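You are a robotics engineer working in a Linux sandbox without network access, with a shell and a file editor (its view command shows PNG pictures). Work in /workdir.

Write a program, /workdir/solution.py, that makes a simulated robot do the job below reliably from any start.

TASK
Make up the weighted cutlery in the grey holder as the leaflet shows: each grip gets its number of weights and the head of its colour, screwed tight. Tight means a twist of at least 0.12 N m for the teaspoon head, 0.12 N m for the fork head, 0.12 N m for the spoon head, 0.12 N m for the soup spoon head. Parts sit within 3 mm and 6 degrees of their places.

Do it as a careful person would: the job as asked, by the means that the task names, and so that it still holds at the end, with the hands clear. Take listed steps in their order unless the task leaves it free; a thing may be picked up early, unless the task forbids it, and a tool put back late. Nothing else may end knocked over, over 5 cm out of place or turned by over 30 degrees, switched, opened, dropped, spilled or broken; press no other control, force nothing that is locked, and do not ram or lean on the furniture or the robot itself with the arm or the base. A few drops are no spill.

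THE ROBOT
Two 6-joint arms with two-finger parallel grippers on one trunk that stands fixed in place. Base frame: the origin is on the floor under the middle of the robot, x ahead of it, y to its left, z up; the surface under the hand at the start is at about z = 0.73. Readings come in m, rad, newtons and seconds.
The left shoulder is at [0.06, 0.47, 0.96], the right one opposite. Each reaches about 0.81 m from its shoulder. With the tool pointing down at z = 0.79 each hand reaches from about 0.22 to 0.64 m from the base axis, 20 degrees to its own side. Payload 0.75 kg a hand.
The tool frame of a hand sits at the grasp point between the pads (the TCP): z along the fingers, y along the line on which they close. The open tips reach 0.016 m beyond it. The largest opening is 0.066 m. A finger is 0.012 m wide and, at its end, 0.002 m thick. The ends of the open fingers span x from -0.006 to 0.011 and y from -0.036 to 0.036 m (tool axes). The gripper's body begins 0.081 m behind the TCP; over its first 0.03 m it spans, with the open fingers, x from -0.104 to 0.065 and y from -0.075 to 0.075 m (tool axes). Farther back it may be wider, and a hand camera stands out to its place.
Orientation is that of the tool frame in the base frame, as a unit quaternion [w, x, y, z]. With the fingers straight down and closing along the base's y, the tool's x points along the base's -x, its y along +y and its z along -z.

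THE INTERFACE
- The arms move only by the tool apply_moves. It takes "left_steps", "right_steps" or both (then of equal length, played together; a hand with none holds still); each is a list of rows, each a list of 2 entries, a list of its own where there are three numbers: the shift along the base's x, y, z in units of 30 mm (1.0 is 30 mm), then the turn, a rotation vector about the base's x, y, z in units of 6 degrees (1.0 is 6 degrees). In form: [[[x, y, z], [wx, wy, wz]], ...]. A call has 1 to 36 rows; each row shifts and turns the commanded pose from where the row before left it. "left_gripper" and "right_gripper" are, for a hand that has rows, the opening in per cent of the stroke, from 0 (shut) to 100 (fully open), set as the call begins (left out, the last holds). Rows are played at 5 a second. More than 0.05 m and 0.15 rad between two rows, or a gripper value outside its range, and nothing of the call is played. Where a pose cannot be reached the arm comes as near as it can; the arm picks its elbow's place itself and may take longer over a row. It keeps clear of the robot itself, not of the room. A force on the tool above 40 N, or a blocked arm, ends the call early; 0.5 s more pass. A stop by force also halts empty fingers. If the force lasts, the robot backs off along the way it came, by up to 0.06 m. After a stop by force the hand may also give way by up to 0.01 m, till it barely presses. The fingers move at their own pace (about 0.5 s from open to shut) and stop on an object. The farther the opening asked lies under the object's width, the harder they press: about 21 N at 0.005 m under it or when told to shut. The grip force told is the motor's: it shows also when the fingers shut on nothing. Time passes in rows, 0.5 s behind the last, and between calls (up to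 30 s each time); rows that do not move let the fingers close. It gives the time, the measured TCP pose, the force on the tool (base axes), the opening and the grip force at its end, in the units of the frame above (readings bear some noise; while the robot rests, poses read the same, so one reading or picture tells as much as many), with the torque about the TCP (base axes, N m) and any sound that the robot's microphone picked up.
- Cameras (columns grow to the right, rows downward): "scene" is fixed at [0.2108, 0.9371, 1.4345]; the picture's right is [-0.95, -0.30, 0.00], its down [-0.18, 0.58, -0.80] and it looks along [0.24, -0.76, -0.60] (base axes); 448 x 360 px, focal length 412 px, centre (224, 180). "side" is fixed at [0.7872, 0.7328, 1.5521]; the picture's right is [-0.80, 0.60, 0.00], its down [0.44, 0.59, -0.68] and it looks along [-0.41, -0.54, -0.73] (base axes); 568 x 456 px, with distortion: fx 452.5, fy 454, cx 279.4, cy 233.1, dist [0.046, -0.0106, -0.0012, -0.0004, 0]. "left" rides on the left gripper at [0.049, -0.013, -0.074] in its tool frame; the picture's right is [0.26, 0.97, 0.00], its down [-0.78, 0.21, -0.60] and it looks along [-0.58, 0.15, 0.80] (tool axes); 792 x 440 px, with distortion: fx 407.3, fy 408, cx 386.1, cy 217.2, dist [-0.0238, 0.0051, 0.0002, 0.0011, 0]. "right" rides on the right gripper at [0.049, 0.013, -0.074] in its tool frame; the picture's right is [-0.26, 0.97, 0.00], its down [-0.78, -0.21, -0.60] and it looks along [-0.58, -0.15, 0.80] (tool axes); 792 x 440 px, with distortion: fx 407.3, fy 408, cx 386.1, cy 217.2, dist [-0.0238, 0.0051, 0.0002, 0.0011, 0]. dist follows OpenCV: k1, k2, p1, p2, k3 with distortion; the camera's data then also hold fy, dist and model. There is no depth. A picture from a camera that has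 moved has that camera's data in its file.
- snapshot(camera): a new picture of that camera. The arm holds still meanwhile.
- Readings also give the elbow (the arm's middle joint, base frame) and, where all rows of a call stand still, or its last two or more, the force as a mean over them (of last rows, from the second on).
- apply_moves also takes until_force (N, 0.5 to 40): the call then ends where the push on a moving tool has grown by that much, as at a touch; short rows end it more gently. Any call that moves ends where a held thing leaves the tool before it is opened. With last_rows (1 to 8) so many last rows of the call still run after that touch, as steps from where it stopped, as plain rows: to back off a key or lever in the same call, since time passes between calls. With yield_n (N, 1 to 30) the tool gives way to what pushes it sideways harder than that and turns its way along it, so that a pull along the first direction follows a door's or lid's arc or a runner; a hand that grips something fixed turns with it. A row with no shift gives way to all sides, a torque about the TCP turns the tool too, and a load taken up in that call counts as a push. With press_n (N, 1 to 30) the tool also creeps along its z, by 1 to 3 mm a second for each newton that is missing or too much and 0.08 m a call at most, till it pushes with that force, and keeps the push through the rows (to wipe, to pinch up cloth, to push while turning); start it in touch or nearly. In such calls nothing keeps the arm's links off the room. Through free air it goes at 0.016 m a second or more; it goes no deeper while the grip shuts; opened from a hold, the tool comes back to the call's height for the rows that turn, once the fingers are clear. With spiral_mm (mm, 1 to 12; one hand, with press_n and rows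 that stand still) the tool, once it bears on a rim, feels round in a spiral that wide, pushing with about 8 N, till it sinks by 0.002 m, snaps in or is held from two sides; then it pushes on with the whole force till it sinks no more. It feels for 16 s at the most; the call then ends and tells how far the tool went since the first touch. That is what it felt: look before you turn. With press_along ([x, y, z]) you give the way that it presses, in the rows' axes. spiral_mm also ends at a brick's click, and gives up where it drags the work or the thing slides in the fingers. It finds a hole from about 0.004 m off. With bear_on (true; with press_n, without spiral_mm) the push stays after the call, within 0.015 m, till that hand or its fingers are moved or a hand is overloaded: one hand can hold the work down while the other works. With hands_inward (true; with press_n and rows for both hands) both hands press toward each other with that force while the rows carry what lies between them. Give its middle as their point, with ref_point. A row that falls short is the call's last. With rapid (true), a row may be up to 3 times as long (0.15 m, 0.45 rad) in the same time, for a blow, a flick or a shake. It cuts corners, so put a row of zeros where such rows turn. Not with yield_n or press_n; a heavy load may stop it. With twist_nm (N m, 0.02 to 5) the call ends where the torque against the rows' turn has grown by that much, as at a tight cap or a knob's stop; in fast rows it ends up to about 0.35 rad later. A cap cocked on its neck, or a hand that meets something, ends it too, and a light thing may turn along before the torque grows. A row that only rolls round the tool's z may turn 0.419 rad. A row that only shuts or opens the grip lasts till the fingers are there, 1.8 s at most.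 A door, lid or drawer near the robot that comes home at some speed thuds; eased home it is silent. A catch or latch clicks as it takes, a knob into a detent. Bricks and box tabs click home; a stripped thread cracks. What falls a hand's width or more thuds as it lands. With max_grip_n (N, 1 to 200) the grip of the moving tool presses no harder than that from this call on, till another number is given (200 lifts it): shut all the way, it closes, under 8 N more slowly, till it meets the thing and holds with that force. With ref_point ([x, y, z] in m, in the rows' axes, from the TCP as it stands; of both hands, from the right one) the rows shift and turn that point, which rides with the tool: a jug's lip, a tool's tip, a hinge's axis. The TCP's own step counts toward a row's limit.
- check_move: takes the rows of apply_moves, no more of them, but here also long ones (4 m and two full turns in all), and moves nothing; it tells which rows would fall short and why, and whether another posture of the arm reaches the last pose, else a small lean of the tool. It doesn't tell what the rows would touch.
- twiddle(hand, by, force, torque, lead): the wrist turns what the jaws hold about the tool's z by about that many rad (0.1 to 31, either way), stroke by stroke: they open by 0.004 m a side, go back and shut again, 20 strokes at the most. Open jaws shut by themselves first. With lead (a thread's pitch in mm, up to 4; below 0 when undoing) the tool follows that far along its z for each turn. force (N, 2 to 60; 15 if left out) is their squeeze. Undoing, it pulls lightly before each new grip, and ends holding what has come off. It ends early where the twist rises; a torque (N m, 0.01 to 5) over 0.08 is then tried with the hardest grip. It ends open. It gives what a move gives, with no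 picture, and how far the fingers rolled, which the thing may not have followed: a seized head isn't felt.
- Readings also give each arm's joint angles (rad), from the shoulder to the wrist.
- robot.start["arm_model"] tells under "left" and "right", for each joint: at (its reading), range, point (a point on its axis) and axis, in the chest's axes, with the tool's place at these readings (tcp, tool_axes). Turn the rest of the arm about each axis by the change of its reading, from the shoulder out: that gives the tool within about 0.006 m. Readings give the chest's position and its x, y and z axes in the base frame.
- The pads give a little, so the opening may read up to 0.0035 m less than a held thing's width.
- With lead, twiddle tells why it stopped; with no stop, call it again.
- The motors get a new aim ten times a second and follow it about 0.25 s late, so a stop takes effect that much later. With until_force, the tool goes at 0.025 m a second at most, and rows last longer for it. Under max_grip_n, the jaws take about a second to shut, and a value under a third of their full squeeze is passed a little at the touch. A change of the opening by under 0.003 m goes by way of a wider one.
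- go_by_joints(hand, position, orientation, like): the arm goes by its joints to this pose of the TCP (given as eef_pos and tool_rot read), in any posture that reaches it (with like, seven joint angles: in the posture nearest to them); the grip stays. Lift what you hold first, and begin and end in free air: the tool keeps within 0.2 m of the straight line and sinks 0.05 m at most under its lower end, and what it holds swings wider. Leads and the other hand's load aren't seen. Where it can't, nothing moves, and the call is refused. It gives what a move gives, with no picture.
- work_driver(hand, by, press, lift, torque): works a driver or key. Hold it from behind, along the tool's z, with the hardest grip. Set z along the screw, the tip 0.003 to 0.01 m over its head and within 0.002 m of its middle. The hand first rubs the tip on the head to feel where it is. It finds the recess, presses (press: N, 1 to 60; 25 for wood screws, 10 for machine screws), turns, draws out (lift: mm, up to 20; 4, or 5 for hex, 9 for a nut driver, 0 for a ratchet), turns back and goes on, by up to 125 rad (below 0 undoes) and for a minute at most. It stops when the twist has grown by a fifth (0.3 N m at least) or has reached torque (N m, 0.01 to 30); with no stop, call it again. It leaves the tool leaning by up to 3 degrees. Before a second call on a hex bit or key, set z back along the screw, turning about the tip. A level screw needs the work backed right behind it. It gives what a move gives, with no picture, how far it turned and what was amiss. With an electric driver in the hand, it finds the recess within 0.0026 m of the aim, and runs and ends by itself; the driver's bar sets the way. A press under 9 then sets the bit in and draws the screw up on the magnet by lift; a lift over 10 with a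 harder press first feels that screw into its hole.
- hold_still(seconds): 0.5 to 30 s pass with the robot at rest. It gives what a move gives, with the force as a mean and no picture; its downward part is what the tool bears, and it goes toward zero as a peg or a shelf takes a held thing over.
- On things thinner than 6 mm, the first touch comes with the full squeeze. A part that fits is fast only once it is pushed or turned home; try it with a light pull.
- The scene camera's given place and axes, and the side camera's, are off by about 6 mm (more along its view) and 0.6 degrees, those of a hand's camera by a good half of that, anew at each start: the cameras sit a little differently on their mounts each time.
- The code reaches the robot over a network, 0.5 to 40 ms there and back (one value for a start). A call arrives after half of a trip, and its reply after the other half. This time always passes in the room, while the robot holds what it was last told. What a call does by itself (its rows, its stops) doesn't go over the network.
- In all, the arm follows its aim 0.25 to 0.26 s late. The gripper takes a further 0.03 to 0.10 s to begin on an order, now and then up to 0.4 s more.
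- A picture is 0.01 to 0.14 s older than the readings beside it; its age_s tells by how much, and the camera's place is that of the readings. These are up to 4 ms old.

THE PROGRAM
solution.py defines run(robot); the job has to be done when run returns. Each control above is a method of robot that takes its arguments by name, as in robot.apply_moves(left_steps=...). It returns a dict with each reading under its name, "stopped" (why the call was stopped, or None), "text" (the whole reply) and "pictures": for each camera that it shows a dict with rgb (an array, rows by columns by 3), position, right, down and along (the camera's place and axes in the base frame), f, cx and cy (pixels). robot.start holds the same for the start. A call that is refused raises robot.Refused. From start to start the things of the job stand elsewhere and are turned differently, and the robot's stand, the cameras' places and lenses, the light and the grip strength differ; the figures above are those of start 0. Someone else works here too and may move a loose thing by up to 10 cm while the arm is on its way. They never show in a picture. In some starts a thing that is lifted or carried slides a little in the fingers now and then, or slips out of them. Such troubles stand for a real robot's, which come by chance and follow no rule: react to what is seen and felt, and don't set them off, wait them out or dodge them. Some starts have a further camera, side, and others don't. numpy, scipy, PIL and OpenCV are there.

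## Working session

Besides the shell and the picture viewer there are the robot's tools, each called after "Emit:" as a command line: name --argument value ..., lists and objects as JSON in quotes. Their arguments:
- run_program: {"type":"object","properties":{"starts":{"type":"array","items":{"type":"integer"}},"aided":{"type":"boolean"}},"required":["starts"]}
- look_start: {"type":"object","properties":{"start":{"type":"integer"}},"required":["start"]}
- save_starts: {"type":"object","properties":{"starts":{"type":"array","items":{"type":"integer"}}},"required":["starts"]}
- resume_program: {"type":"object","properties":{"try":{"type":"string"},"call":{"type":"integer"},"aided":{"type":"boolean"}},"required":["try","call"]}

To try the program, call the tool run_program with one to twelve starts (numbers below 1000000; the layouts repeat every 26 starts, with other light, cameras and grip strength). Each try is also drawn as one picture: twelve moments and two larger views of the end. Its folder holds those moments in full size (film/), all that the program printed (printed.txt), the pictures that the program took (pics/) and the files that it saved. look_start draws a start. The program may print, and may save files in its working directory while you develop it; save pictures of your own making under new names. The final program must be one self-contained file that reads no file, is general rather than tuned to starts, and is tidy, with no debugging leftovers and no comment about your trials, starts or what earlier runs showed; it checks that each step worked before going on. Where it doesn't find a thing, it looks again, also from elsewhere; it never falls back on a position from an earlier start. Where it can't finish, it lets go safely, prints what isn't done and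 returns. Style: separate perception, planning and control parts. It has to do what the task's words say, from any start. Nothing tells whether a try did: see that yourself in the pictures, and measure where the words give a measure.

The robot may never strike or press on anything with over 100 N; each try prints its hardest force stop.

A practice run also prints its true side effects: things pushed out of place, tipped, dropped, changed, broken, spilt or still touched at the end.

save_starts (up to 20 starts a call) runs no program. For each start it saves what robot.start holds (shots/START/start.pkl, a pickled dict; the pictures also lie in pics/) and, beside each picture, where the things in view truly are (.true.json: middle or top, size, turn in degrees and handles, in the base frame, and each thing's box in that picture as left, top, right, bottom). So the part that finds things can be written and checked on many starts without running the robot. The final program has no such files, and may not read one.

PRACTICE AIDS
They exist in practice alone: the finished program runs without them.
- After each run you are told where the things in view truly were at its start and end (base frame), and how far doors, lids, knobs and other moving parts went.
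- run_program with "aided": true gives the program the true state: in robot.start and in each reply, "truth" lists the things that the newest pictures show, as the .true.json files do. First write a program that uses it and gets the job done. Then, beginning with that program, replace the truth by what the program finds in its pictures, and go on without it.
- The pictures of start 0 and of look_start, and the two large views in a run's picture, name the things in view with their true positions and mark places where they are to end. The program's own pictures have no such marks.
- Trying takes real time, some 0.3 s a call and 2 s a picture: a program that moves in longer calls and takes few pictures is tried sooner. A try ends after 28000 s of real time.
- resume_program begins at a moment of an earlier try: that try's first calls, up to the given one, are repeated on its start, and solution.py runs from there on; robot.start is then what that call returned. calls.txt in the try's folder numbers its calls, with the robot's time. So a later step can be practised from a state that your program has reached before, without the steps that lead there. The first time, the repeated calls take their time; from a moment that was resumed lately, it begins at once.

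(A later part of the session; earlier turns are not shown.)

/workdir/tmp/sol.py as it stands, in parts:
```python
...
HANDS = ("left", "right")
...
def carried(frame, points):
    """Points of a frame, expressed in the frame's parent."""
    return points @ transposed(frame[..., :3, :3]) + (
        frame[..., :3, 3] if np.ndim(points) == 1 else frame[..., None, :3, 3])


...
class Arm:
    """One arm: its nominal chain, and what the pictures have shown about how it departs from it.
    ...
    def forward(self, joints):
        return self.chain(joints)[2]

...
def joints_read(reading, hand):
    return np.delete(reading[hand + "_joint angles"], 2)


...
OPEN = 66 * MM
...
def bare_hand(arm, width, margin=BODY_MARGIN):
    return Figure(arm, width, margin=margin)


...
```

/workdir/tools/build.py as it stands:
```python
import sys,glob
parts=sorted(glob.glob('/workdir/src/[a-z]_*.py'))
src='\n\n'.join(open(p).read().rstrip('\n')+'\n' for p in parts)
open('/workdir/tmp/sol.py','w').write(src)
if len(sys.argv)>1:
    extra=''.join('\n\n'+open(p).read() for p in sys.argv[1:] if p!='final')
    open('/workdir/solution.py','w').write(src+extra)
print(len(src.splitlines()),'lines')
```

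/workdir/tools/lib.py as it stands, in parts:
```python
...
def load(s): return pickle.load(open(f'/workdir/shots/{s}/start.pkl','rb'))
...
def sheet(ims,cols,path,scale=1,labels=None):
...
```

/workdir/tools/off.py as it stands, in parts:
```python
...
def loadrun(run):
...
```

```bash
cd /workdir && cat tmp/t15.py; cat tmp/v1.py; cat tools/off.py; sed -n '/^\[348\]/,/^\[380\]/p' runs/024_start10/notes.txt | cut -c1-200; sed -n 360,375p runs/024_start10/calls.txt | cut -c1-200
```

```text
from off import *
run,h,a,b=sys.argv[1],sys.argv[2],int(sys.argv[3]),int(sys.argv[4])
L,X=loadrun(run)
for i in range(a,b+1):
    l=L[i]; print(i,l['call'][:5],np.array(l[h+'_eef_pos'])*1000,l[h+'_joint angles'],l[h+'_force'],l[h+'_grip_width'], np.array(l['kw'].get(h+'_steps',[[[0,0,0],[0,0,0]]])).sum(0).ravel()*[30,30,30,6,6,6], l['text'].split('heard')[1:] if 'heard' in l['text'] else '')
from off import *
run=sys.argv[1]; calls=[int(a) for a in sys.argv[2:]]
L,X=loadrun(run)
calls=[max(k for k in range(1,c+1) if L[k]['call']=='snapshot') for c in calls]
sheet([pic(L[c])[1]['rgb'] for c in calls],2 if len(calls)<7 else 3,'/workdir/tmp/v.png',1 if len(calls)<7 else 0.75,calls); print(calls)
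import sys,os,time; sys.path.insert(0,'/workdir/tools'); sys.path.insert(0,'/workdir/tmp')
os.system('python3 /workdir/tools/build.py >/dev/null')
from lib import *
import sol as S
from sol import *
np.set_printoptions(precision=2,suppress=True,linewidth=200)
def baviews():
    V,X=pickle.load(open('/workdir/tmp/ba_004_start22.pkl','rb'))
    st=load(22); arms={h:Arm(h,st) for h in HANDS}; out=[]
    for v in V:
        w=View(arms[v['h']],v['d'],v['p']); w.true=pose(v['Rt'],v['tt']); w.nobs=v['nobs']; out.append(w)
    return arms,out,V[0]['d']['truth']
def draw(view,cam,items,sc=1,im=None):
    im=cv2.resize(view.rgb,None,fx=sc,fy=sc,interpolation=cv2.INTER_CUBIC) if im is None else im
    for shape,P in items:
        _,px,n,_=outline(view,shape,inverse(cam)@P)
        for a in px: 
            x,y=((a+.5)*sc-.5).round().astype(int); im[max(y-1,0):y+1,max(x-1,0):x+1]=(255,0,255)
    return im
def crop(view,cam,P,shape,half=60,sc=4,items=None):
    c=view.project(carried(inverse(cam)@P,shape.middle)); im=draw(view,cam,items or [(shape,P)],sc)
    im=np.pad(im,((half*sc,)*2,(half*sc,)*2,(0,0))); x,y=(np.clip(c,0,view.size-1)*sc).astype(int)
    return im[y:y+2*half*sc,x:x+2*half*sc]
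def fing(view): return (view.finger_solids(),np.full(4,DARK))
def compare(w,T,verbose=False):
    out=[]; used=set()
    for t in T:
        k=t['name'].split()[-1]; c=np.array(t['centre'])
        if k not in('grip','weight','head'): continue
        def cen(x): return carried(x.pose,EZ*{'grip':GRIP_LENGTH,'weight':WEIGHT_LENGTH,'head':t['size'][2]}[k]/2)
        L=[x for x in w.things if x.kind==k]
        x=min(L,key=lambda x:np.linalg.norm(cen(x)-c)) if L else None
        if x is None or np.linalg.norm(cen(x)-c)>.02: out.append(f'MISSING {t["name"]} {c}'); continue
        d=(cen(x)-c)*1000; y=wrapped(heading(x.pose[:3,0])/DEG-t['yaw'],90) if k=='grip' else 0
        if verbose or np.abs(d).max()>1.5 or abs(y)>3: out.append(f'{x} {d.round(1)} yaw {y:.0f}')
    n={k:len([x for x in w.things if x.kind==k]) for k in('grip','weight','head','rack','holder')}
    return f'{list(n.values())} lying {[str(x) for x in w.things if not x.upright]} '+'; '.join(out)
def loadrun(run):
    d=f'/workdir/runs/{run}'; L=pickle.load(open(d+'/log.pkl','rb')); last={}
    files=sorted((f for f in glob.glob(d+'/pics/*.png') if not os.path.basename(f).startswith('000')),key=lambda f:int(os.path.basename(f).split('_')[0]))
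    n=sum(p['rgb'] is None for l in L for p in l['pictures'].values()); files=iter(files[max(len(files)-n,0):])
    for i,l in enumerate(L):
        for c,p in l['pictures'].items():
            if p['rgb'] is not None: p['rgb']=cv2.imdecode(p['rgb'],1)
            else: p['file']=next(files,None)
        last={**last,**l}; L[i]=last
    return L,pickle.load(open(d+'/extra.pkl','rb'))
def pic(l):
    (c,p),=l['pictures'].items()
    if p['rgb'] is None: p['rgb']=np.array(Image.open(p['file']).convert('RGB'))
    return c,p
def runviews(run,n=None):
    L,X=loadrun(run); arms={h:Arm(h,L[0]) for h in HANDS}; V=[]
    for i,l in enumerate(L):
        if l['call']=='snapshot' and (n is None or len(V)<n):
            c,p=pic(l); v=View(arms[c],l,p); v.call=i; V.append(v)
    return L,X,arms,V
def devload():
    exec(open('/workdir/tools/dev.py').read(), S.__dict__); S.note=lambda *a: print(*a)
def ck(run,name):
    if not hasattr(S,'restore'): devload()
    return S.restore(f'/workdir/runs/{run}/ck_{name}.pkl',None)
def surveyed(run,n=16):
    L,X,arms,V=runviews(run,n); w=World(arms); w.leaflet=X['leaflet']
    cams,err=pickle.load(open(f'/workdir/tmp/cams_{run}.pkl','rb'))
    for h in HANDS: arms[h].errors=err[h]
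    for v,c in zip(V,cams): v.camera=c
    return L,X,w,V
U = np.r_[[1 / DEG] * 3, [1000] * 3]
[348] shows 3339 0
[348] CHECKPOINT weight_red1
[348] MISSING 1 ['grey holder', 'red head', 'green head', 'blue head', 'wood rack', 'yellow head', 'yellow grip', 'green grip', 'blue grip', 'red grip'] 2
[368] STOP stopped in row 11 (right hand): the arm was blocked (hand on something outside); the commanded pose is now the measured one
[369] SETBACK the arm was stopped on its way [ 0.3  -0.57  1.09]
[375] MISSING 1 ['grey holder', 'red head', 'green head', 'blue head', 'wood rack', 'yellow head', 'yellow grip', 'green grip', 'blue grip', 'red grip'] 2
[397] PLAN brass weight [ 0.45 -0.1 ] right lean 30 direct
[401] arrive [-0.32 -0.05  0.46 -0.54  0.23  3.49]
[406] pick brass weight [-0.52  0.15  0.8  -1.74 -0.36 -1.44] width 0.0145
[408] held [-0.31  0.1   0.19  0.28  0.49 -0.63]
[412] held [-0.26  1.19  0.22  0.22 -0.    0.1 ]
[412] anchor [-0.01  0.15  0.05  0.16  0.28 -0.21] [ 0.   -0.03 -0.01  0.04 -0.32  0.3 ]
[413] arrive [-0.19  0.09  0.01 -0.68  1.37 11.89]
[417] in 0.5077 -0.5384 3.658 [-1.5   2.05 -4.2 ] [-0.18  0.03  0.5 ] [0.6, 0.6, 2.7]
[418] open []
[420] shows 3788 0
[420] CHECKPOINT weight_red2
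[420] PLAN brass weight [ 0.67 -0.11] right lean 38 direct
[424] arrive [-0.05  0.19  0.05  0.2  -0.49  3.64]
[427] pick brass weight [-0.09  0.18  0.15 -0.19 -1.42  0.04] width 0.0141
[429] held [-0.28  2.    0.33 -0.4   0.3  -0.32]
[433] held [-0.02  0.05  0.09  0.12  0.09 -0.24]
[433] anchor [-0.09  0.28  0.19  0.21  0.69 -0.36] [-0.04 -0.01  0.04 -0.02 -0.43  0.18]
[434] arrive [ 0.05 -0.07 -0.11 -0.64 -0.77 13.79]
[439] in 0.4834 -1.005 5.1 [-0.77 -1.26 -6.1 ] [-0.72  0.57 -0.08] [-3.8, -5.6, 1.1]
[440] open []
[442] shows 3742 0
[442] CHECKPOINT weight_red3
[442] PLAN brass weight [ 0.31 -0.16] right lean 30 direct
[447] arrive [-0.19 -0.26 -0.1  -0.14 -0.8   3.6 ]
[450] pick brass weight [-0.16  0.1  -0.78  0.7   1.24 -0.22] width 0.0142
[452] held [ 0.26  0.54 -0.14  0.44  0.13 -0.88]
[456] held [-0.4   0.23  0.15  0.25  0.04 -0.01]
[456] anchor [-0.    0.24  0.11  0.25  0.47 -0.28] [-0.01 -0.02  0.02 -0.02 -0.32 -0.05]
[457] arrive [-0.03  0.53 -0.17 -0.48 -1.64 13.03]
[461] in 0.6614 0.541 4.732 [-2.82 -1.28 -4.19] [-0.27  0.8  -0.09] [-5.1, -5.4, -0.8]
[462] open []
[464] shows 3534 0
[464] CHECKPOINT weight_red4
[464] PLAN red head [0.44 0.07] left lean 50 direct
[469] arrive [-0.22  0.18  0.06  1.17 -0.37  1.15]
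[470] pick red head [-0.22  0.03 -0.19  1.67 -1.16  1.25] width 0.0261
[472] held [ 0.22 -0.02 -0.36  1.25 -0.35 -2.28]
[476] held [-0.04  0.17  0.15 -0.03  0.1   0.05]
[476] anchor [ 0.27 -0.33 -0.85 -0.54 -0.04  0.07] [-0.03 -0.01  0.01  0.18 -0.01  0.07]
[477] arrive [ 0.02  0.67 -0.29 -0.52 -1.19 10.21]
[480] in 0.1244 -0.01097 7 [-2.79  0.66 -7.01] [ 0.92  0.59 -0.  ] [-4.9, 6.6, 0.3]
[482] open []
[484] confirm red head True [-0.54 -0.65 -0.   -1.78  0.37  0.09]
[484] CHECKPOINT on_red
[484] strokes left 50 15 -30
[486] gap 6.245 False
[489]   shut 0.0266 [-0.24  0.56 -0.16  0.67 -2.63 -0.27]
[490]   stroke 45 of 45 sunk 0 [-0.15  0.2  -0.16  1.08 -1.55 -0.17] [3.6, -5.9, -3.7] [0.12, 0.01, 0.09] []
[493]   shut 0.0266 [-0.33  0.13  0.15  1.56 -1.53  0.27]
[494]   stroke 45 of 45 sunk 0.2482 [-0.25  0.39  0.15  1.07 -1.76 -0.02] [5.2, -4.9, -3.8] [0.06, -0.04, 0.08] []
[497]   shut 0.0265 [-0.39  0.54 -0.1   0.36 -1.53  0.92]
[498]   stroke 45 of 45 sunk 0.4977 [-0.06  0.33 -0.1   1.79 -2.14  0.73] [3.9, -4.9, -3.6] [0.1, -0.05, 0.11] []
[501]   shut 0.0263 [-0.46  0.37  0.36  0.36 -2.03  0.87]
[502]   stroke 45 of 45 sunk 0.7453 [-0.11  0.35  0.36  1.57 -2.38  0.68] [3.8, -5.3, -3.8] [0.11, 0.0, 0.05] []
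[506]   shut 0.0265 [-0.36  0.95  0.84  0.37 -1.43  0.52]
[507]   stroke 46 of 45 sunk 0.9963 [ 0.03  0.26  0.84  1.55 -1.81  0.33] [4.2, -5.5, -3.9] [0.06, -0.06, 0.09] []
[511]   shut 0.0263 [-0.23  0.66  0.61  0.67 -1.43 -0.23]
[512]   stroke 45 of 45 sunk 1.25 [ 0.13  0.02  0.61  1.45 -2.28 -0.43] [2.6, -4.4, -3.6] [0.17, 0.09, 0.11] []
[516]   shut 0.0262 [-0.08  0.67  0.56  0.17 -2.13  0.82]
[517]   stroke 45 of 45 sunk 1.502 [ 0.1   0.14  0.55  1.56 -2.19  0.73] [4.3, -4.6, -2.9] [0.04, -0.01, 0.1] []
[521]   shut 0.0267 [-0.14  0.77  0.67 -0.43 -1.43 -0.33]
[522]   stroke 45 of 45 sunk 1.754 [ 0.18  0.01  0.67  1.35 -2.59 -0.43] [2.5, -4.9, -3.5] [0.15, 0.05, 0.13] []
[527]   shut 0.0263 [ 0.09  0.54  0.51  0.16 -1.33  0.52]
[528] STOP stopped in row 3 (left hand): the torque grew by the amount asked; the commanded pose is now the measured one
[529]   stroke 2 of 45 sunk 2.007 [ 0.08  0.66  0.5   1.48 -0.37  1.44] [2.0, -1.9, -1.9] [0.0, -0.16, 0.01] []
[533]   shut 0.0266 [-0.27  0.04  0.05 -1.15 -0.63 -0.57]
[534]   stroke 45 of 45 sunk 2.019 [ 0.07  0.2   0.05 -0.33 -0.44 -0.57] [3.3, -5.0, -4.2] [0.2, 0.08, 0.12] []
[541]   shut 0.0264 [-0.84  0.07  0.17 -1.44 -2.24  2.59]
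[542]   stroke 45 of 45 sunk 2.266 [-0.49  0.09  0.17 -0.34 -1.46  2.58] [3.7, -4.9, 0.4] [0.16, 0.04, 0.14] []
[546]   shut 0.0267 [-0.35  0.19 -0.11 -1.35 -1.64  0.23]
[547]   stroke 45 of 45 sunk 2.515 [-0.05  0.18 -0.11 -0.24  0.45 -0.17] [3.5, -5.6, -3.6] [0.08, -0.04, 0.11] []
[551]   shut 0.0264 [-0.12  0.52  0.16 -1.54 -0.84  0.58]
[552]   stroke 45 of 45 sunk 2.763 [-0.04  0.18  0.16 -0.25 -0.37  0.58] [3.5, -5.1, -4.2] [0.22, 0.03, 0.13] []
[556]   shut 0.0264 [-0.41  0.38  0.26 -0.64 -1.53 -0.47]
[557]   stroke 45 of 45 sunk 3.013 [ 0.17  0.17  0.26 -0.65 -0.37 -0.88] [3.4, -5.8, -4.0] [0.12, 0.18, 0.2] []
[562]   shut 0.0263 [-0.59  0.21  0.43 -1.14 -1.33  1.08]
[563]   stroke 45 of 45 sunk 3.263 [-0.1   0.35  0.42  0.16 -0.87  1.08] [4.2, -6.3, -3.8] [0.09, -0.02, 0.13] []
[568]   shut 0.0267 [-0.38  0.13  0.26 -0.44 -1.33  0.43]
[569]   stroke 45 of 45 sunk 3.513 [-0.37  0.16  0.26 -0.35 -0.06  0.42] [3.4, -5.1, -2.2] [0.15, 0.05, 0.18] []
[574]   shut 0.0266 [-0.28  0.5   0.21 -1.04 -1.53 -1.42]
[575]   stroke 45 of 45 sunk 3.762 [ 0.13  0.45  0.21 -1.15 -0.17 -1.72] [4.3, -7.1, -4.9] [0.16, 0.04, 0.09] []
[582]   shut 0.0269 [-0.41  0.38  0.26 -1.04 -3.03 -0.37]
[583]   stroke 45 of 45 sunk 4.012 [ 0.06  0.16  0.26 -0.45 -0.67 -0.68] [3.7, -5.2, -4.3] [0.21, 0.05, 0.13] []
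[587]   shut 0.0263 [-0.41  0.38  0.26 -1.44 -2.04  0.08]
[588]   stroke 45 of 45 sunk 4.262 [-0.1   0.35  0.26 -0.74 -0.56  0.17] [3.9, -4.9, -3.3] [0.08, 0.11, 0.15] []
[593]   shut 0.0267 [-0.49  0.12  0.21 -1.74 -2.04  1.03]
[594]   stroke 45 of 45 sunk 4.511 [ 0.07  0.2   0.21  0.16 -1.05  1.02] [4.2, -5.4, -3.9] [0.1, -0.07, 0.08] []
[602]   shut 0.0264 [ 0.93 -0.48  0.06  0.96 -0.72  0.46]
[603]   stroke 45 of 45 sunk 4.759 [0.32 0.13 0.06 0.26 0.06 0.46] [4.8, -6.3, -5.5] [0.12, 0.01, 0.11] []
[608]   shut 0.0264 [-0.26  0.4   0.21 -0.74 -2.33  0.12]
[609]   stroke 45 of 45 sunk 5.007 [ 0.2   0.27  0.21 -0.95 -0.87  0.01] [3.2, -5.4, -5.5] [0.12, -0.02, 0.11] []
[615]   shut 0.0264 [ 0.73 -0.14  0.13  0.46 -0.72 -1.34]
[616]   stroke 45 of 45 sunk 5.256 [ 0.33  0.39  0.12  0.66  0.15 -1.43] [5.6, -6.1, -7.0] [0.19, -0.02, 0.1] []
[622]   shut 0.0266 [ 0.82 -0.08 -0.09  0.55 -0.22 -1.29]
[623]   stroke 45 of 45 sunk 5.504 [ 0.26  0.52 -0.1   0.27 -0.35 -1.68] [4.5, -5.9, -6.2] [0.2, -0.01, 0.14] []
[628]   shut 0.0264 [-0.21  0.41  0.36 -0.74 -2.63 -0.63]
[629] STOP stopped in row 8 (left hand): the torque grew by the amount asked; the commanded pose is now the measured one
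[630]   stroke 26 of 45 sunk 5.752 [-0.88  0.78  0.35 -1.83  1.91 -0.81] [0.2, -0.6, -1.0] [0.01, -0.09, -0.03] []
[635]   shut 0.0266 [-0.14  0.26  0.26 -1.25 -1.13 -0.39]
[636] STOP stopped in row 3 (left hand): the torque grew by the amount asked; the commanded pose is now the measured one
[637]   stroke 4 of 45 sunk 5.896 [-1.04  0.48  0.26 -1.12  0.77  0.35] [-2.1, 4.7, -2.6] [-0.07, -0.16, -0.08] []
[641] gap 0.5291 True
[641] CHECKPOINT head_red
[641] PLAN blue head [ 0.4 -0.1] left lean 46 direct
[645] arrive [ 0.01 -0.3   0.04 -0.34  0.35  2.32]
[647] pick blue head [ 0.03 -0.09 -0.32 -2.24 -1.16  1.12] width 0.0267
[649] held [-0.23  0.52 -0.01  1.   -0.24 -2.11]
[653] held [ 0.16 -0.28 -0.13  0.01 -0.06 -0.  ]
[653] anchor [ 0.01 -0.    0.06 -0.1  -0.09  0.08] [ 0.01  0.    0.01  0.07  0.03 -0.22]
[654] arrive [ 0.05 -0.1  -0.01  0.97 -0.23 13.64]
[655] in 0.3832 -0.006669 7 [-0.47  1.6  -7.01] [ 0.73  0.55 -0.26] [-1.8, 0.4, 4.0]
[657] open []
[659] confirm blue head True [-0.87  0.37  0.    0.72  2.03  0.6 ]
[659] CHECKPOINT on_blue
[659] strokes left 50 -55 -120
[663] gap 6.512 False
[667]   shut 0.0263 [ 0.03  0.26  0.32 -0.21  0.48 -0.54]
[668]   stroke 65 of 65 sunk 0 [ 0.18 -0.02  0.32  0.35  0.18 -0.91] [-11.1, 6.1, 0.7] [-0.04, -0.1, 0.11] []
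[672]   shut 0.0261 [ 0.13  0.33  0.21 -0.41  0.68 -1.08]
[673]   stroke 65 of 65 sunk 0.3609 [ 0.2  -0.24  0.21  0.54  0.89 -1.45] [-10.6, 4.5, -0.2] [-0.07, -0.15, 0.16] []
[679]   shut 0.0266 [-0.13  0.29  0.09 -1.31 -0.12 -0.73]
[680]   stroke 64 of 65 sunk 0.7226 [ 0.27 -0.2   0.09 -0.11  0.67 -1.29] [-10.6, 4.5, 0.9] [-0.08, -0.04, 0.14] []
[684]   shut 0.0265 [ 0.22  0.62  0.35 -1.01  0.77 -2.05]
[685]   stroke 65 of 65 sunk 1.081 [ 0.19 -0.12  0.35  0.52  1.3  -2.63] [-11.8, 4.4, -0.9] [-0.06, -0.17, 0.16] []
[689]   shut 0.0267 [-0.03  0.25  0.14 -0.91 -0.02 -0.81]
[690]   stroke 65 of 65 sunk 1.444 [ 0.7   0.11  0.14  0.16 -0.13 -1.36] [-4.9, 2.5, 1.0] [0.01, 0.04, 0.06] []
[694]   shut 0.0266 [ 0.18  0.42  0.18 -0.81  0.78 -1.74]
[695]   stroke 65 of 65 sunk 1.804 [ 0.36 -0.32  0.19  0.24  0.59 -2.01] [-10.2, 4.3, 0.8] [-0.17, -0.12, 0.13] []
[699]   shut 0.0265 [ 0.26  0.26  0.16 -0.31  0.48 -0.07]
[700]   stroke 65 of 65 sunk 2.166 [ 0.03 -0.28  0.16  0.37  0.38 -0.04] [-10.2, 5.1, 2.1] [-0.17, -0.05, 0.11] []
[705]   shut 0.0268 [-0.18 -0.13  0.01 -0.72 -0.1   1.16]
[706]   stroke 65 of 65 sunk 2.526 [-0.1  -0.24  0.01 -0.24  0.18  0.22] [-9.7, 3.9, 2.1] [-0.14, -0.11, 0.13] []
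[712]   shut 0.0262 [-0.08  0.04  0.31 -0.92 -0.   -0.17]
[713]   stroke 65 of 65 sunk 2.887 [ 0.29 -0.19  0.31 -0.06 -0.51 -0.32] [-11.0, 4.4, 0.2] [-0.15, -0.05, 0.13] []
[719]   shut 0.0263 [ 0.15  0.49  0.33 -0.61  0.88 -0.9 ]
[720]   stroke 65 of 65 sunk 3.249 [ 0.55 -0.04  0.33  0.74 -0.01 -1.06] [-5.9, 3.2, 1.1] [0.07, 0.07, 0.05] []
[724]   shut 0.0264 [ 0.2   0.35  0.39 -0.72  0.59 -1.84]
[725]   stroke 65 of 65 sunk 3.611 [ 0.32 -0.46  0.39  0.04  0.59 -2.2 ] [-10.0, 4.5, 0.8] [-0.11, -0.06, 0.18] []
[731]   shut 0.0262 [ 0.16  0.37  0.48 -1.22  0.89 -0.88]
[732]   stroke 65 of 65 sunk 3.974 [ 0.13 -0.04  0.48  0.16  0.79 -1.34] [-9.7, 5.2, 0.7] [-0.01, -0.05, 0.15] []
[737]   shut 0.0266 [ 0.06  0.2   0.18 -0.92  0.89  0.18]
[738]   stroke 65 of 65 sunk 4.335 [ 0.03 -0.46  0.18 -0.54  0.29 -0.48] [-9.5, 4.9, 1.5] [-0.14, -0.05, 0.12] []
[742]   shut 0.0266 [ 0.09  0.35  0.3  -0.72  0.59 -0.86]
[743]   stroke 65 of 65 sunk 4.697 [ 0.25 -0.45  0.3  -0.44  0.18 -0.92] [-9.7, 4.3, 1.3] [-0.17, -0.05, 0.14] []
[749]   shut 0.0265 [-0.05  0.09  0.02 -0.72  0.3   0.19]
[750]   stroke 65 of 65 sunk 5.058 [ 0.03 -0.16  0.02  0.36  0.58 -0.05] [-10.7, 5.3, 1.5] [-0.14, -0.03, 0.16] []
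[754]   shut 0.0263 [ 0.2   0.35  0.39 -0.42  0.79 -0.74]
[755]   stroke 65 of 65 sunk 5.418 [ 0.25 -0.45  0.39  0.15  0.89 -1.  ] [-9.0, 2.6, 1.1] [-0.16, -0.13, 0.25] []
[759]   shut 0.0264 [ 0.11  0.18  0.09 -0.92  0.8  -0.59]
[760] STOP stopped in row 7 (left hand): the torque grew by the amount asked; the commanded pose is now the measured one
[761]   stroke 24 of 65 sunk 5.78 [-0.17  0.78  0.09  1.67 -0.41 -0.89] [-1.3, 0.6, -0.5] [-0.14, -0.07, -0.01] []
[765]   shut 0.0263 [ 0.06  0.32  0.02 -0.82  0.09 -1.35]
[766] STOP stopped in row 4 (left hand): the torque grew by the amount asked; the commanded pose is now the measured one
[767]   stroke 8 of 65 sunk 5.916 [-0.03  0.59  0.02  1.29 -0.65 -1.45] [0.7, -0.2, 1.7] [-0.14, 0.04, -0.04] []
[771] gap 0.5576 True
[771] CHECKPOINT head_blue
[771] PLAN green head [ 0.59 -0.04] right lean 50 [0.35 0.  ]
[776] arrive [-0.06 -0.12  0.3   1.24 -2.58  3.12]
[780] pick green head [ 1.62  1.38 -1.13  0.39  0.67  0.49] width 0.0265
[782] held [ 0.2   0.91 -0.49  0.76  0.04 -1.33]
[786] held [-0.09  0.08 -0.21 -0.01 -0.07  0.17]
[787] arrive [ 0.1  -0.31  0.02  0.46 -0.79  8.19]
[789] in 0.7769 0.9268 0 [1.53 0.57 0.93] [ 0.1   0.52 -1.14] [-1.7, -1.9, 3.0]
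[790] open []
[792] confirm green head True [-0.88 -0.48  0.   -0.14 -1.24  1.26]
[792] PLAN green head [ 0.35 -0.  ] left lean 51 direct
[797] SETBACK things have shifted by the green head None
[797] PLAN green head [0.35 0.  ] left lean 49 direct
[800] arrive [-0.01 -0.05  0.07 -0.82  0.74  3.32]
[804] pick green head [ 0.13 -0.37 -0.35 -0.12 -0.46  0.32] width 0.0265
[806] held [-0.57 -0.76  0.24 -0.14  0.09  0.9 ]
[810] held [-0.23  0.06 -0.14 -0.01  0.03  0.03]
[810] anchor [-0.03  0.18 -0.07  0.24  0.24 -0.04] [ 0.   -0.03  0.02  0.14 -0.14  0.11]
[811] arrive [ 0.01 -0.   -0.28 -0.54  0.04 13.74]
[814] in 0.3733 0.6856 7 [ 0.16  2.09 -6.31] [-0.19  1.27  1.44] [-1.9, 2.2, 3.6]
[816] open []
[818] confirm green head True [-0.48 -0.15  0.    0.63  0.85  0.27]
[818] CHECKPOINT on_green
[818] strokes left 50 -50 -125
[820] gap 6.416 False
[824]   shut 0.0263 [ 0.31  0.43 -0.02 -1.81  0.19 -1.59]
[825]   stroke 75 of 75 sunk 0 [ 0.38 -0.49 -0.01  0.15  1.39 -1.93] [-8.6, 2.6, 0.4] [-0.07, -0.14, 0.16] []
[829]   shut 0.0265 [ 0.05 -0.01  0.07 -0.72 -0.19 -0.5 ]
[830]   stroke 75 of 75 sunk 0.4152 [ 0.25 -0.44  0.07  0.73  0.6  -0.71] [-9.8, 3.0, 0.2] [-0.13, -0.05, 0.12] []
[834]   shut 0.0265 [ 0.04  0.44  0.24 -0.61  0.2   0.04]
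[835]   stroke 75 of 75 sunk 0.8321 [ 0.3  -0.3   0.24  0.61  0.31 -0.2 ] [-9.2, 2.5, 0.7] [-0.14, -0.11, 0.19] []
[839]   shut 0.0261 [ 0.16  0.22  0.07 -0.52  0.81 -0.96]
[840]   stroke 75 of 75 sunk 1.25 [ 0.25 -0.44  0.07  0.63  0.5  -0.98] [-9.3, 2.5, -0.7] [-0.19, -0.18, 0.17] []
[844]   shut 0.0264 [ 0.27  0.23 -0.18 -0.01  0.5  -1.84]
[845]   stroke 75 of 75 sunk 1.667 [ 0.44 -0.69 -0.18  0.83  0.5  -1.96] [-8.6, 2.2, -1.5] [-0.13, -0.2, 0.17] []
[850]   shut 0.0265 [-0.18  0.1   0.07  0.18 -0.19  1.47]
[851]   stroke 75 of 75 sunk 2.084 [ 0.2  -0.35  0.07  0.43  0.1   0.15] [-9.5, 2.5, 1.2] [-0.14, -0.02, 0.15] []
[857]   shut 0.0261 [ 0.22  0.59  0.01 -1.41  1.5  -1.2 ]
[858]   stroke 75 of 75 sunk 2.501 [ 0.43 -0.35  0.01  1.04  1.4  -1.33] [-9.1, 3.2, 0.3] [-0.08, -0.19, 0.15] []
[862]   shut 0.0266 [ 0.11  0.48 -0.15 -0.91  1.5  -1.09]
[863]   stroke 75 of 75 sunk 2.916 [ 0.51 -0.49 -0.15  0.83  1.2  -1.52] [-9.4, 3.4, 0.1] [-0.02, -0.2, 0.14] []
[867]   shut 0.0262 [ 0.27  0.45  0.08  0.08  0.81 -1.98]
[868]   stroke 75 of 75 sunk 3.333 [ 0.55 -0.35  0.08  1.41  0.61 -2.1 ] [-6.1, 2.5, -0.7] [-0.05, -0.12, 0.1] []
[872]   shut 0.0264 [ 0.11  0.36  0.01 -0.22  1.51 -0.66]
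[873]   stroke 75 of 75 sunk 3.751 [ 0.43 -0.47  0.01  1.33  1.   -0.98] [-8.3, 2.8, 0.6] [-0.09, -0.1, 0.17] []
[878]   shut 0.0265 [ 0.23  0.14 -0.16  0.08  0.91  0.25]
[879]   stroke 75 of 75 sunk 4.167 [ 0.16 -0.37 -0.16  0.93  0.4  -0.27] [-8.8, 2.7, 0.7] [-0.15, -0.14, 0.15] []
[883]   shut 0.0263 [ 0.2   0.55 -0.26 -0.92  1.91 -2.13]
[884]   stroke 75 of 75 sunk 4.583 [ 0.32 -0.23 -0.26  0.93  1.   -2.35] [-9.7, 2.3, -0.2] [-0.15, -0.15, 0.17] []
[891]   shut 0.0268 [ 0.12  0.03 -0.32 -0.62  0.91  1.08]
[892]   stroke 75 of 75 sunk 4.999 [ 0.21 -0.23 -0.32  1.63  0.69  0.57] [-10.4, 2.6, 3.3] [-0.14, -0.12, 0.15] []
[896]   shut 0.0264 [ 0.34  0.37 -0.16 -0.92  1.81 -1.61]
[897]   stroke 74 of 75 sunk 5.415 [ 0.59 -0.45 -0.15  1.77  1.88 -1.92] [-8.1, 1.2, -0.6] [-0.15, -0.18, 0.33] []
[901]   shut 0.0266 [ 0.    0.25 -0.16  0.07  1.22 -1.  ]
[902] STOP stopped in row 4 (left hand): the torque grew by the amount asked; the commanded pose is now the measured one
[903]   stroke 13 of 75 sunk 5.828 [-0.09  1.18 -0.16  1.9   0.57 -0.83] [-1.9, 0.3, 1.6] [-0.07, -0.12, 0.14] []
[907]   shut 0.0264 [ 0.14  0.29  0.21 -1.53 -0.89 -0.83]
[908] STOP stopped in row 3 (left hand): the torque grew by the amount asked; the commanded pose is now the measured one
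[909]   stroke 3 of 75 sunk 5.9 [-0.49  0.62  0.21  1.86 -0.04 -1.11] [1.6, -0.4, -0.4] [-0.05, -0.01, -0.07] []
[913] gap 0.7058 True
[913] CHECKPOINT head_green
[913] PLAN yellow head [ 0.53 -0.29] right lean 50 [0.35 0.  ]
[918] arrive [ 0.07 -0.14  0.25  0.49 -3.86  2.52]
[922] pick yellow head [ 1.28  0.48 -0.73  1.62 -0.16  0.05] width 0.0264
[924] held [ 0.13  0.13 -0.27  0.27  0.1  -2.07]
[928] held [-0.12 -0.17  0.07  0.2   0.09 -0.38]
[929] arrive [ 0.32  0.27 -0.1  -0.56 -3.48  6.26]
[933] in 0.448 1.918 0 [1.56 2.97 1.92] [-0.24 -0.71  2.05] [-1.5, -4.8, 8.5]
[934] open []
[936] confirm yellow head True [-0.11  0.97 -0.    0.46 -0.49  2.08]
[936] PLAN yellow head [0.35 0.  ] left lean 51 direct
[941] SETBACK things have shifted by the yellow head None
[941] PLAN yellow head [0.36 0.  ] left lean 49 direct
[944] arrive [-0.14 -0.12  0.14  0.07  0.8   2.18]
[948] pick yellow head [-0.03  0.24  0.81  0.57 -1.59  0.98] width 0.0263
[950] held [-0.33 -0.61  0.42 -0.74 -0.09  0.34]
[954] held [-0.11 -0.01  0.15 -0.    0.14 -0.1 ]
[954] anchor [ 0.18  0.19  0.14  0.2  -0.08 -0.08] [-0.02  0.01  0.02 -0.05 -0.18 -0.07]
[955] arrive [ 0.18  0.08 -0.26 -0.45 -1.53 12.95]
[961] in 1.496 0.7806 7 [-1.01  2.28 -6.22] [ 0.68  1.04 -0.45] [-4.1, 1.0, 1.4]
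[963] open []
[965] confirm yellow head True [-0.95  0.63  0.   -0.09  0.4   0.45]
[965] CHECKPOINT on_yellow
[965] strokes left 34 -40 -150
[967] gap 6.944 False
[972]   shut 0.0265 [ 0.18  0.07 -0.02 -1.1  -0.19  1.29]
[973]   stroke 110 of 110 sunk 0 [-0.03 -0.21 -0.02  1.2  -0.25  0.34] [-9.9, 3.3, 1.0] [-0.1, -0.15, 0.1] []
[977]   shut 0.0266 [ 0.22  0.17 -0.03 -0.6  -0.29 -0.2 ]
[978]   stroke 110 of 110 sunk 0.6118 [-0.16 -0.25 -0.03  0.8   0.05 -0.54] [-10.1, 3.9, -2.0] [-0.14, -0.28, 0.11] []
[983]   shut 0.0267 [-0.01  0.26  0.01 -1.1  -0.08 -0.29]
[984]   stroke 110 of 110 sunk 1.224 [ 0.2  -0.12  0.01  0.91 -0.26 -1.23] [-11.3, 3.0, -1.1] [-0.12, -0.16, 0.12] []
[988]   shut 0.0266 [ 0.13  0.13  0.23 -1.4   0.72 -1.38]
[989]   stroke 110 of 110 sunk 1.834 [ 0.01 -0.39  0.23  1.11  0.25 -1.72] [-9.6, 4.0, -2.6] [-0.18, -0.24, 0.13] []
[993]   shut 0.0265 [ 0.12  0.21 -0.06 -0.69  0.22 -0.87]
[994]   stroke 110 of 110 sunk 2.445 [ 0.03 -0.31 -0.06  0.91 -0.06 -1.41] [-10.7, 2.4, -0.6] [-0.13, -0.15, 0.1] []
[997]   shut 0.0261 [ 0.09  0.02  0.24 -1.1   0.12  0.54]
[998]   stroke 110 of 110 sunk 3.056 [-0.25 -0.23  0.24  1.01  0.35 -0.1 ] [-10.7, 3.0, 1.3] [-0.07, -0.14, 0.15] []
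[1001]   shut 0.0265 [ 0.21 -0.06  0.13  0.5   0.42  1.15]
[1002]   stroke 110 of 110 sunk 3.666 [-0.2  -0.44  0.13  0.72 -0.66  0.22] [-12.1, 2.1, 1.1] [-0.12, -0.14, 0.09] []
[1005]   shut 0.0264 [-0.08 -0.1  -0.2   0.71  0.94  1.26]
[1006]   stroke 110 of 110 sunk 4.277 [-0.35 -0.26 -0.2   1.01 -0.66  0.22] [-9.5, 3.0, 1.8] [-0.15, -0.19, 0.11] []
[1009]   shut 0.0266 [-0.07 -0.1  -0.2   0.21  0.24 -0.53]
[1010]   stroke 110 of 110 sunk 4.887 [-0.08 -0.45 -0.2   0.81 -0.96 -0.97] [0.9, -0.5, 3.7] [-0.04, 0.13, 0.03] []
[1013]   shut 0.0266 [ 0.2  -0.2  -0.   -0.5   0.23  0.18]
[1014] STOP stopped in row 14 (left hand): the torque grew by the amount asked; the commanded pose is now the measured one
[1015]   stroke 70 of 110 sunk 5.497 [ 0.09  0.71 -0.    1.52 -0.44 -0.32] [1.7, -0.8, 0.7] [0.07, 0.07, 0.01] []
[1019]   shut 0.0266 [ 0.15  0.27  0.36 -1.29  0.22 -1.03]
[1020] STOP stopped in row 4 (left hand): the torque grew by the amount asked; the commanded pose is now the measured one
[1021]   stroke 5 of 110 sunk 5.884 [-0.09  0.59  0.36  1.15  0.3  -0.77] [-0.8, 0.2, 0.4] [-0.13, -0.06, 0.04] []
[1025] gap 1.229 True
[1025] CHECKPOINT head_yellow
360 610.3 s apply_moves
361 610.3 s snapshot
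362 616.5 s apply_moves
363 616.5 s snapshot
364 620.5 s apply_moves
365 620.5 s snapshot
366 624.7 s apply_moves
367 624.7 s snapshot
368 627.6 s apply_moves
369 628.4 s go_by_joints
370 634.8 s apply_moves
371 634.8 s snapshot
372 638.9 s apply_moves
373 638.9 s snapshot
374 642.0 s apply_moves
375 642.0 s snapshot
```

View /workdir/runs/024_start10/film.png

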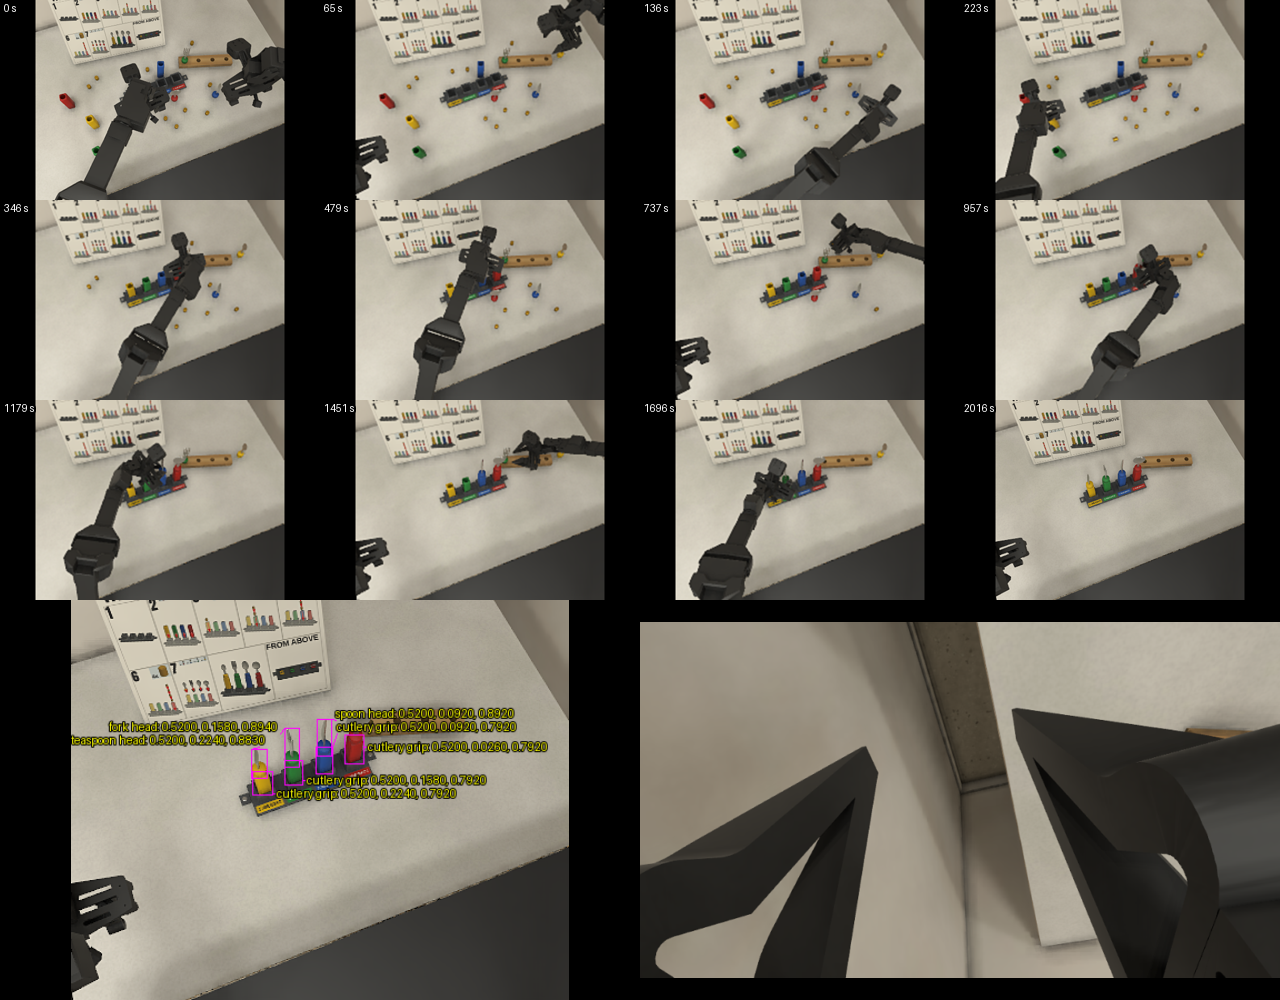

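```bash
cd /workdir && cat > tmp/w1.py <<'E'
from off import *
for h in HANDS:
    sheet([load(s)['pictures'][h]['rgb'] for s in range(26)],5,f'/workdir/tmp/w_{h}.png',0.4,list(range(26)))
L,X=loadrun('024_start10')
for i in (367,368,369,370):
    l=L[i]; print(i,l['right_eef_pos'],l['right_tool_rot'],l['right_force'],l['right_joint angles'])
a=Arm('right',L[0]); q=joints_read(L[368],'right'); c=carried(a.forward(q),bare_hand(a,OPEN).corners); print(c.min(0),c.max(0), c[c[:,1].argmin()])
E
./py tmp/w1.py; grep -l "arm was blocked" runs/0[12]*/notes.txt
```

```text
367 [0.561, -0.4992, 1.0679] [0.03, 0.746, -0.664, 0.038] [-8.3, 0.3, -4.2] [-0.021, 0.562, 0.0, 0.724, -0.099, 1.838, -1.735]
368 [0.2973, -0.5691, 1.0907] [0.099, -0.638, 0.761, 0.066] [2.2, -1.2, 1.8] [-0.572, -0.302, 0.0, 1.805, 0.23, 1.705, -1.946]
369 [0.2952, -0.569, 1.0905] [0.1, -0.636, 0.762, 0.066] [-2.6, 2.0, -1.7] [-0.578, -0.311, 0.0, 1.812, 0.232, 1.703, -1.946]
370 [0.3195, -0.4973, 1.0003] [-0.131, 0.776, 0.592, 0.174] [2.5, 2.0, 2.4] [-0.433, -0.286, 0.0, 2.14, 0.443, 1.382, 1.3]
[ 0.21 -0.67  1.07] [ 0.37 -0.47  1.34] [ 0.31 -0.67  1.32]
runs/024_start10/notes.txt
```

View /workdir/tmp/w_right.png

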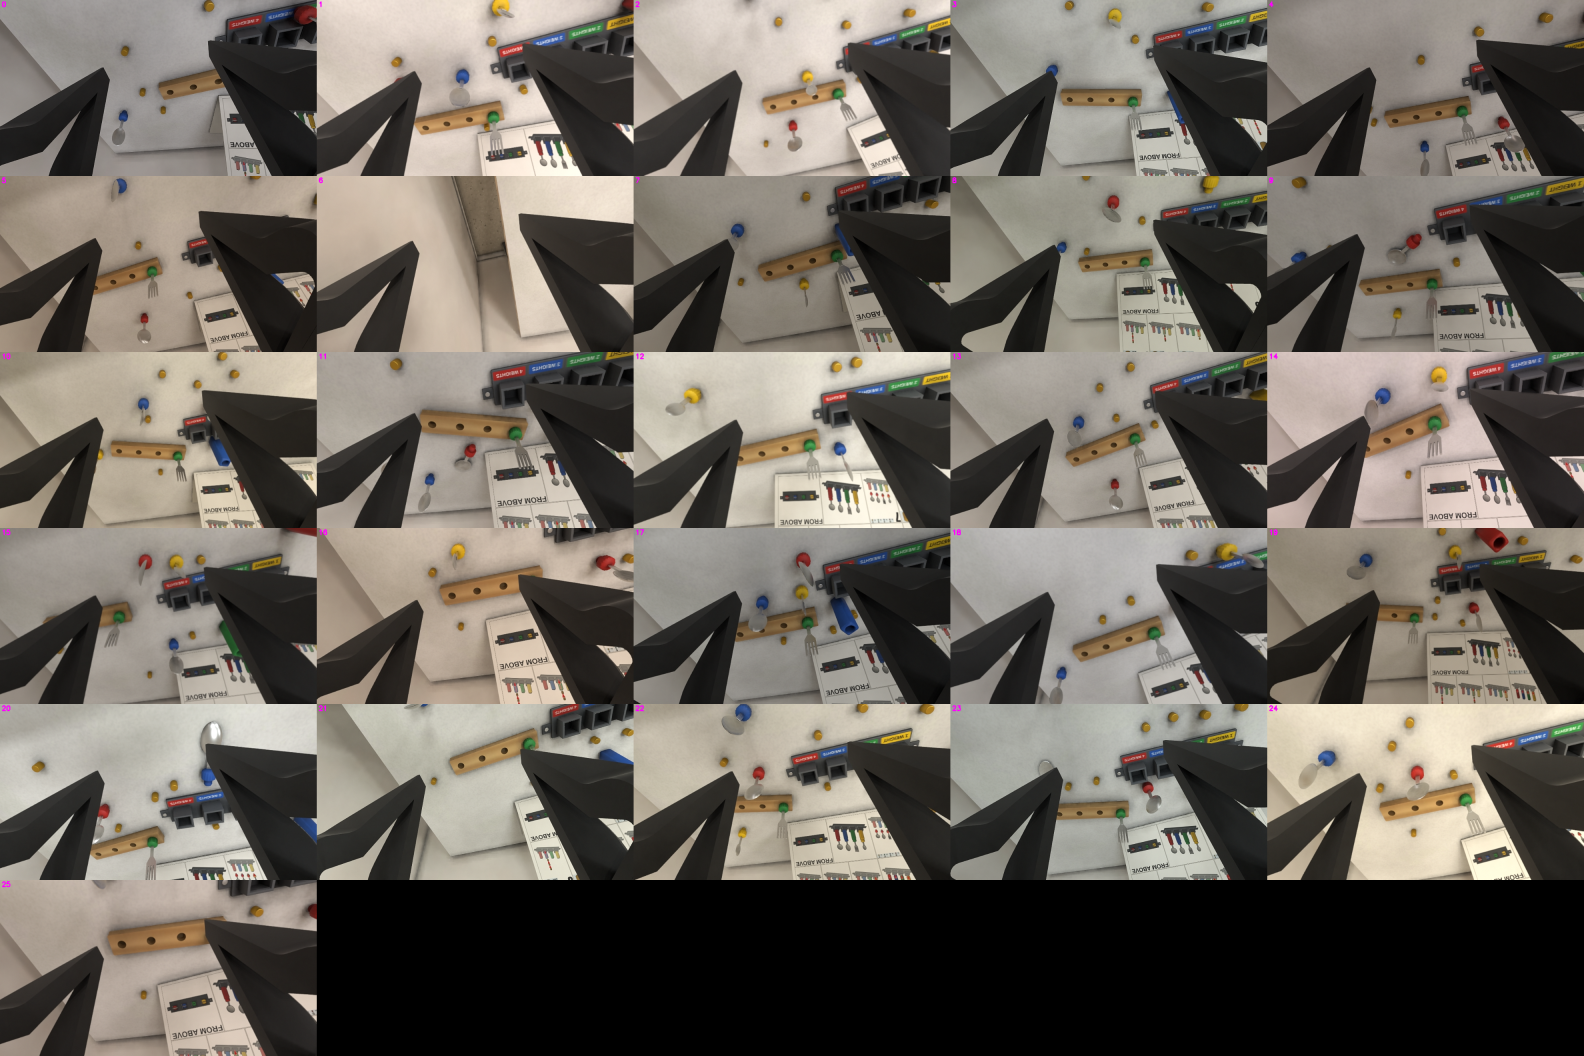

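```bash
cd /workdir && cat > tmp/w2.py <<'E'
from off import *
sheet([load(s)['pictures']['scene']['rgb'] for s in range(26)],6,f'/workdir/tmp/w_scene.png',0.6,list(range(26)))
E
./py tmp/w2.py; ./py tmp/v1.py 024_start10 361 363 365 367 371 373
```

```text
[361, 363, 365, 367, 371, 373]
```

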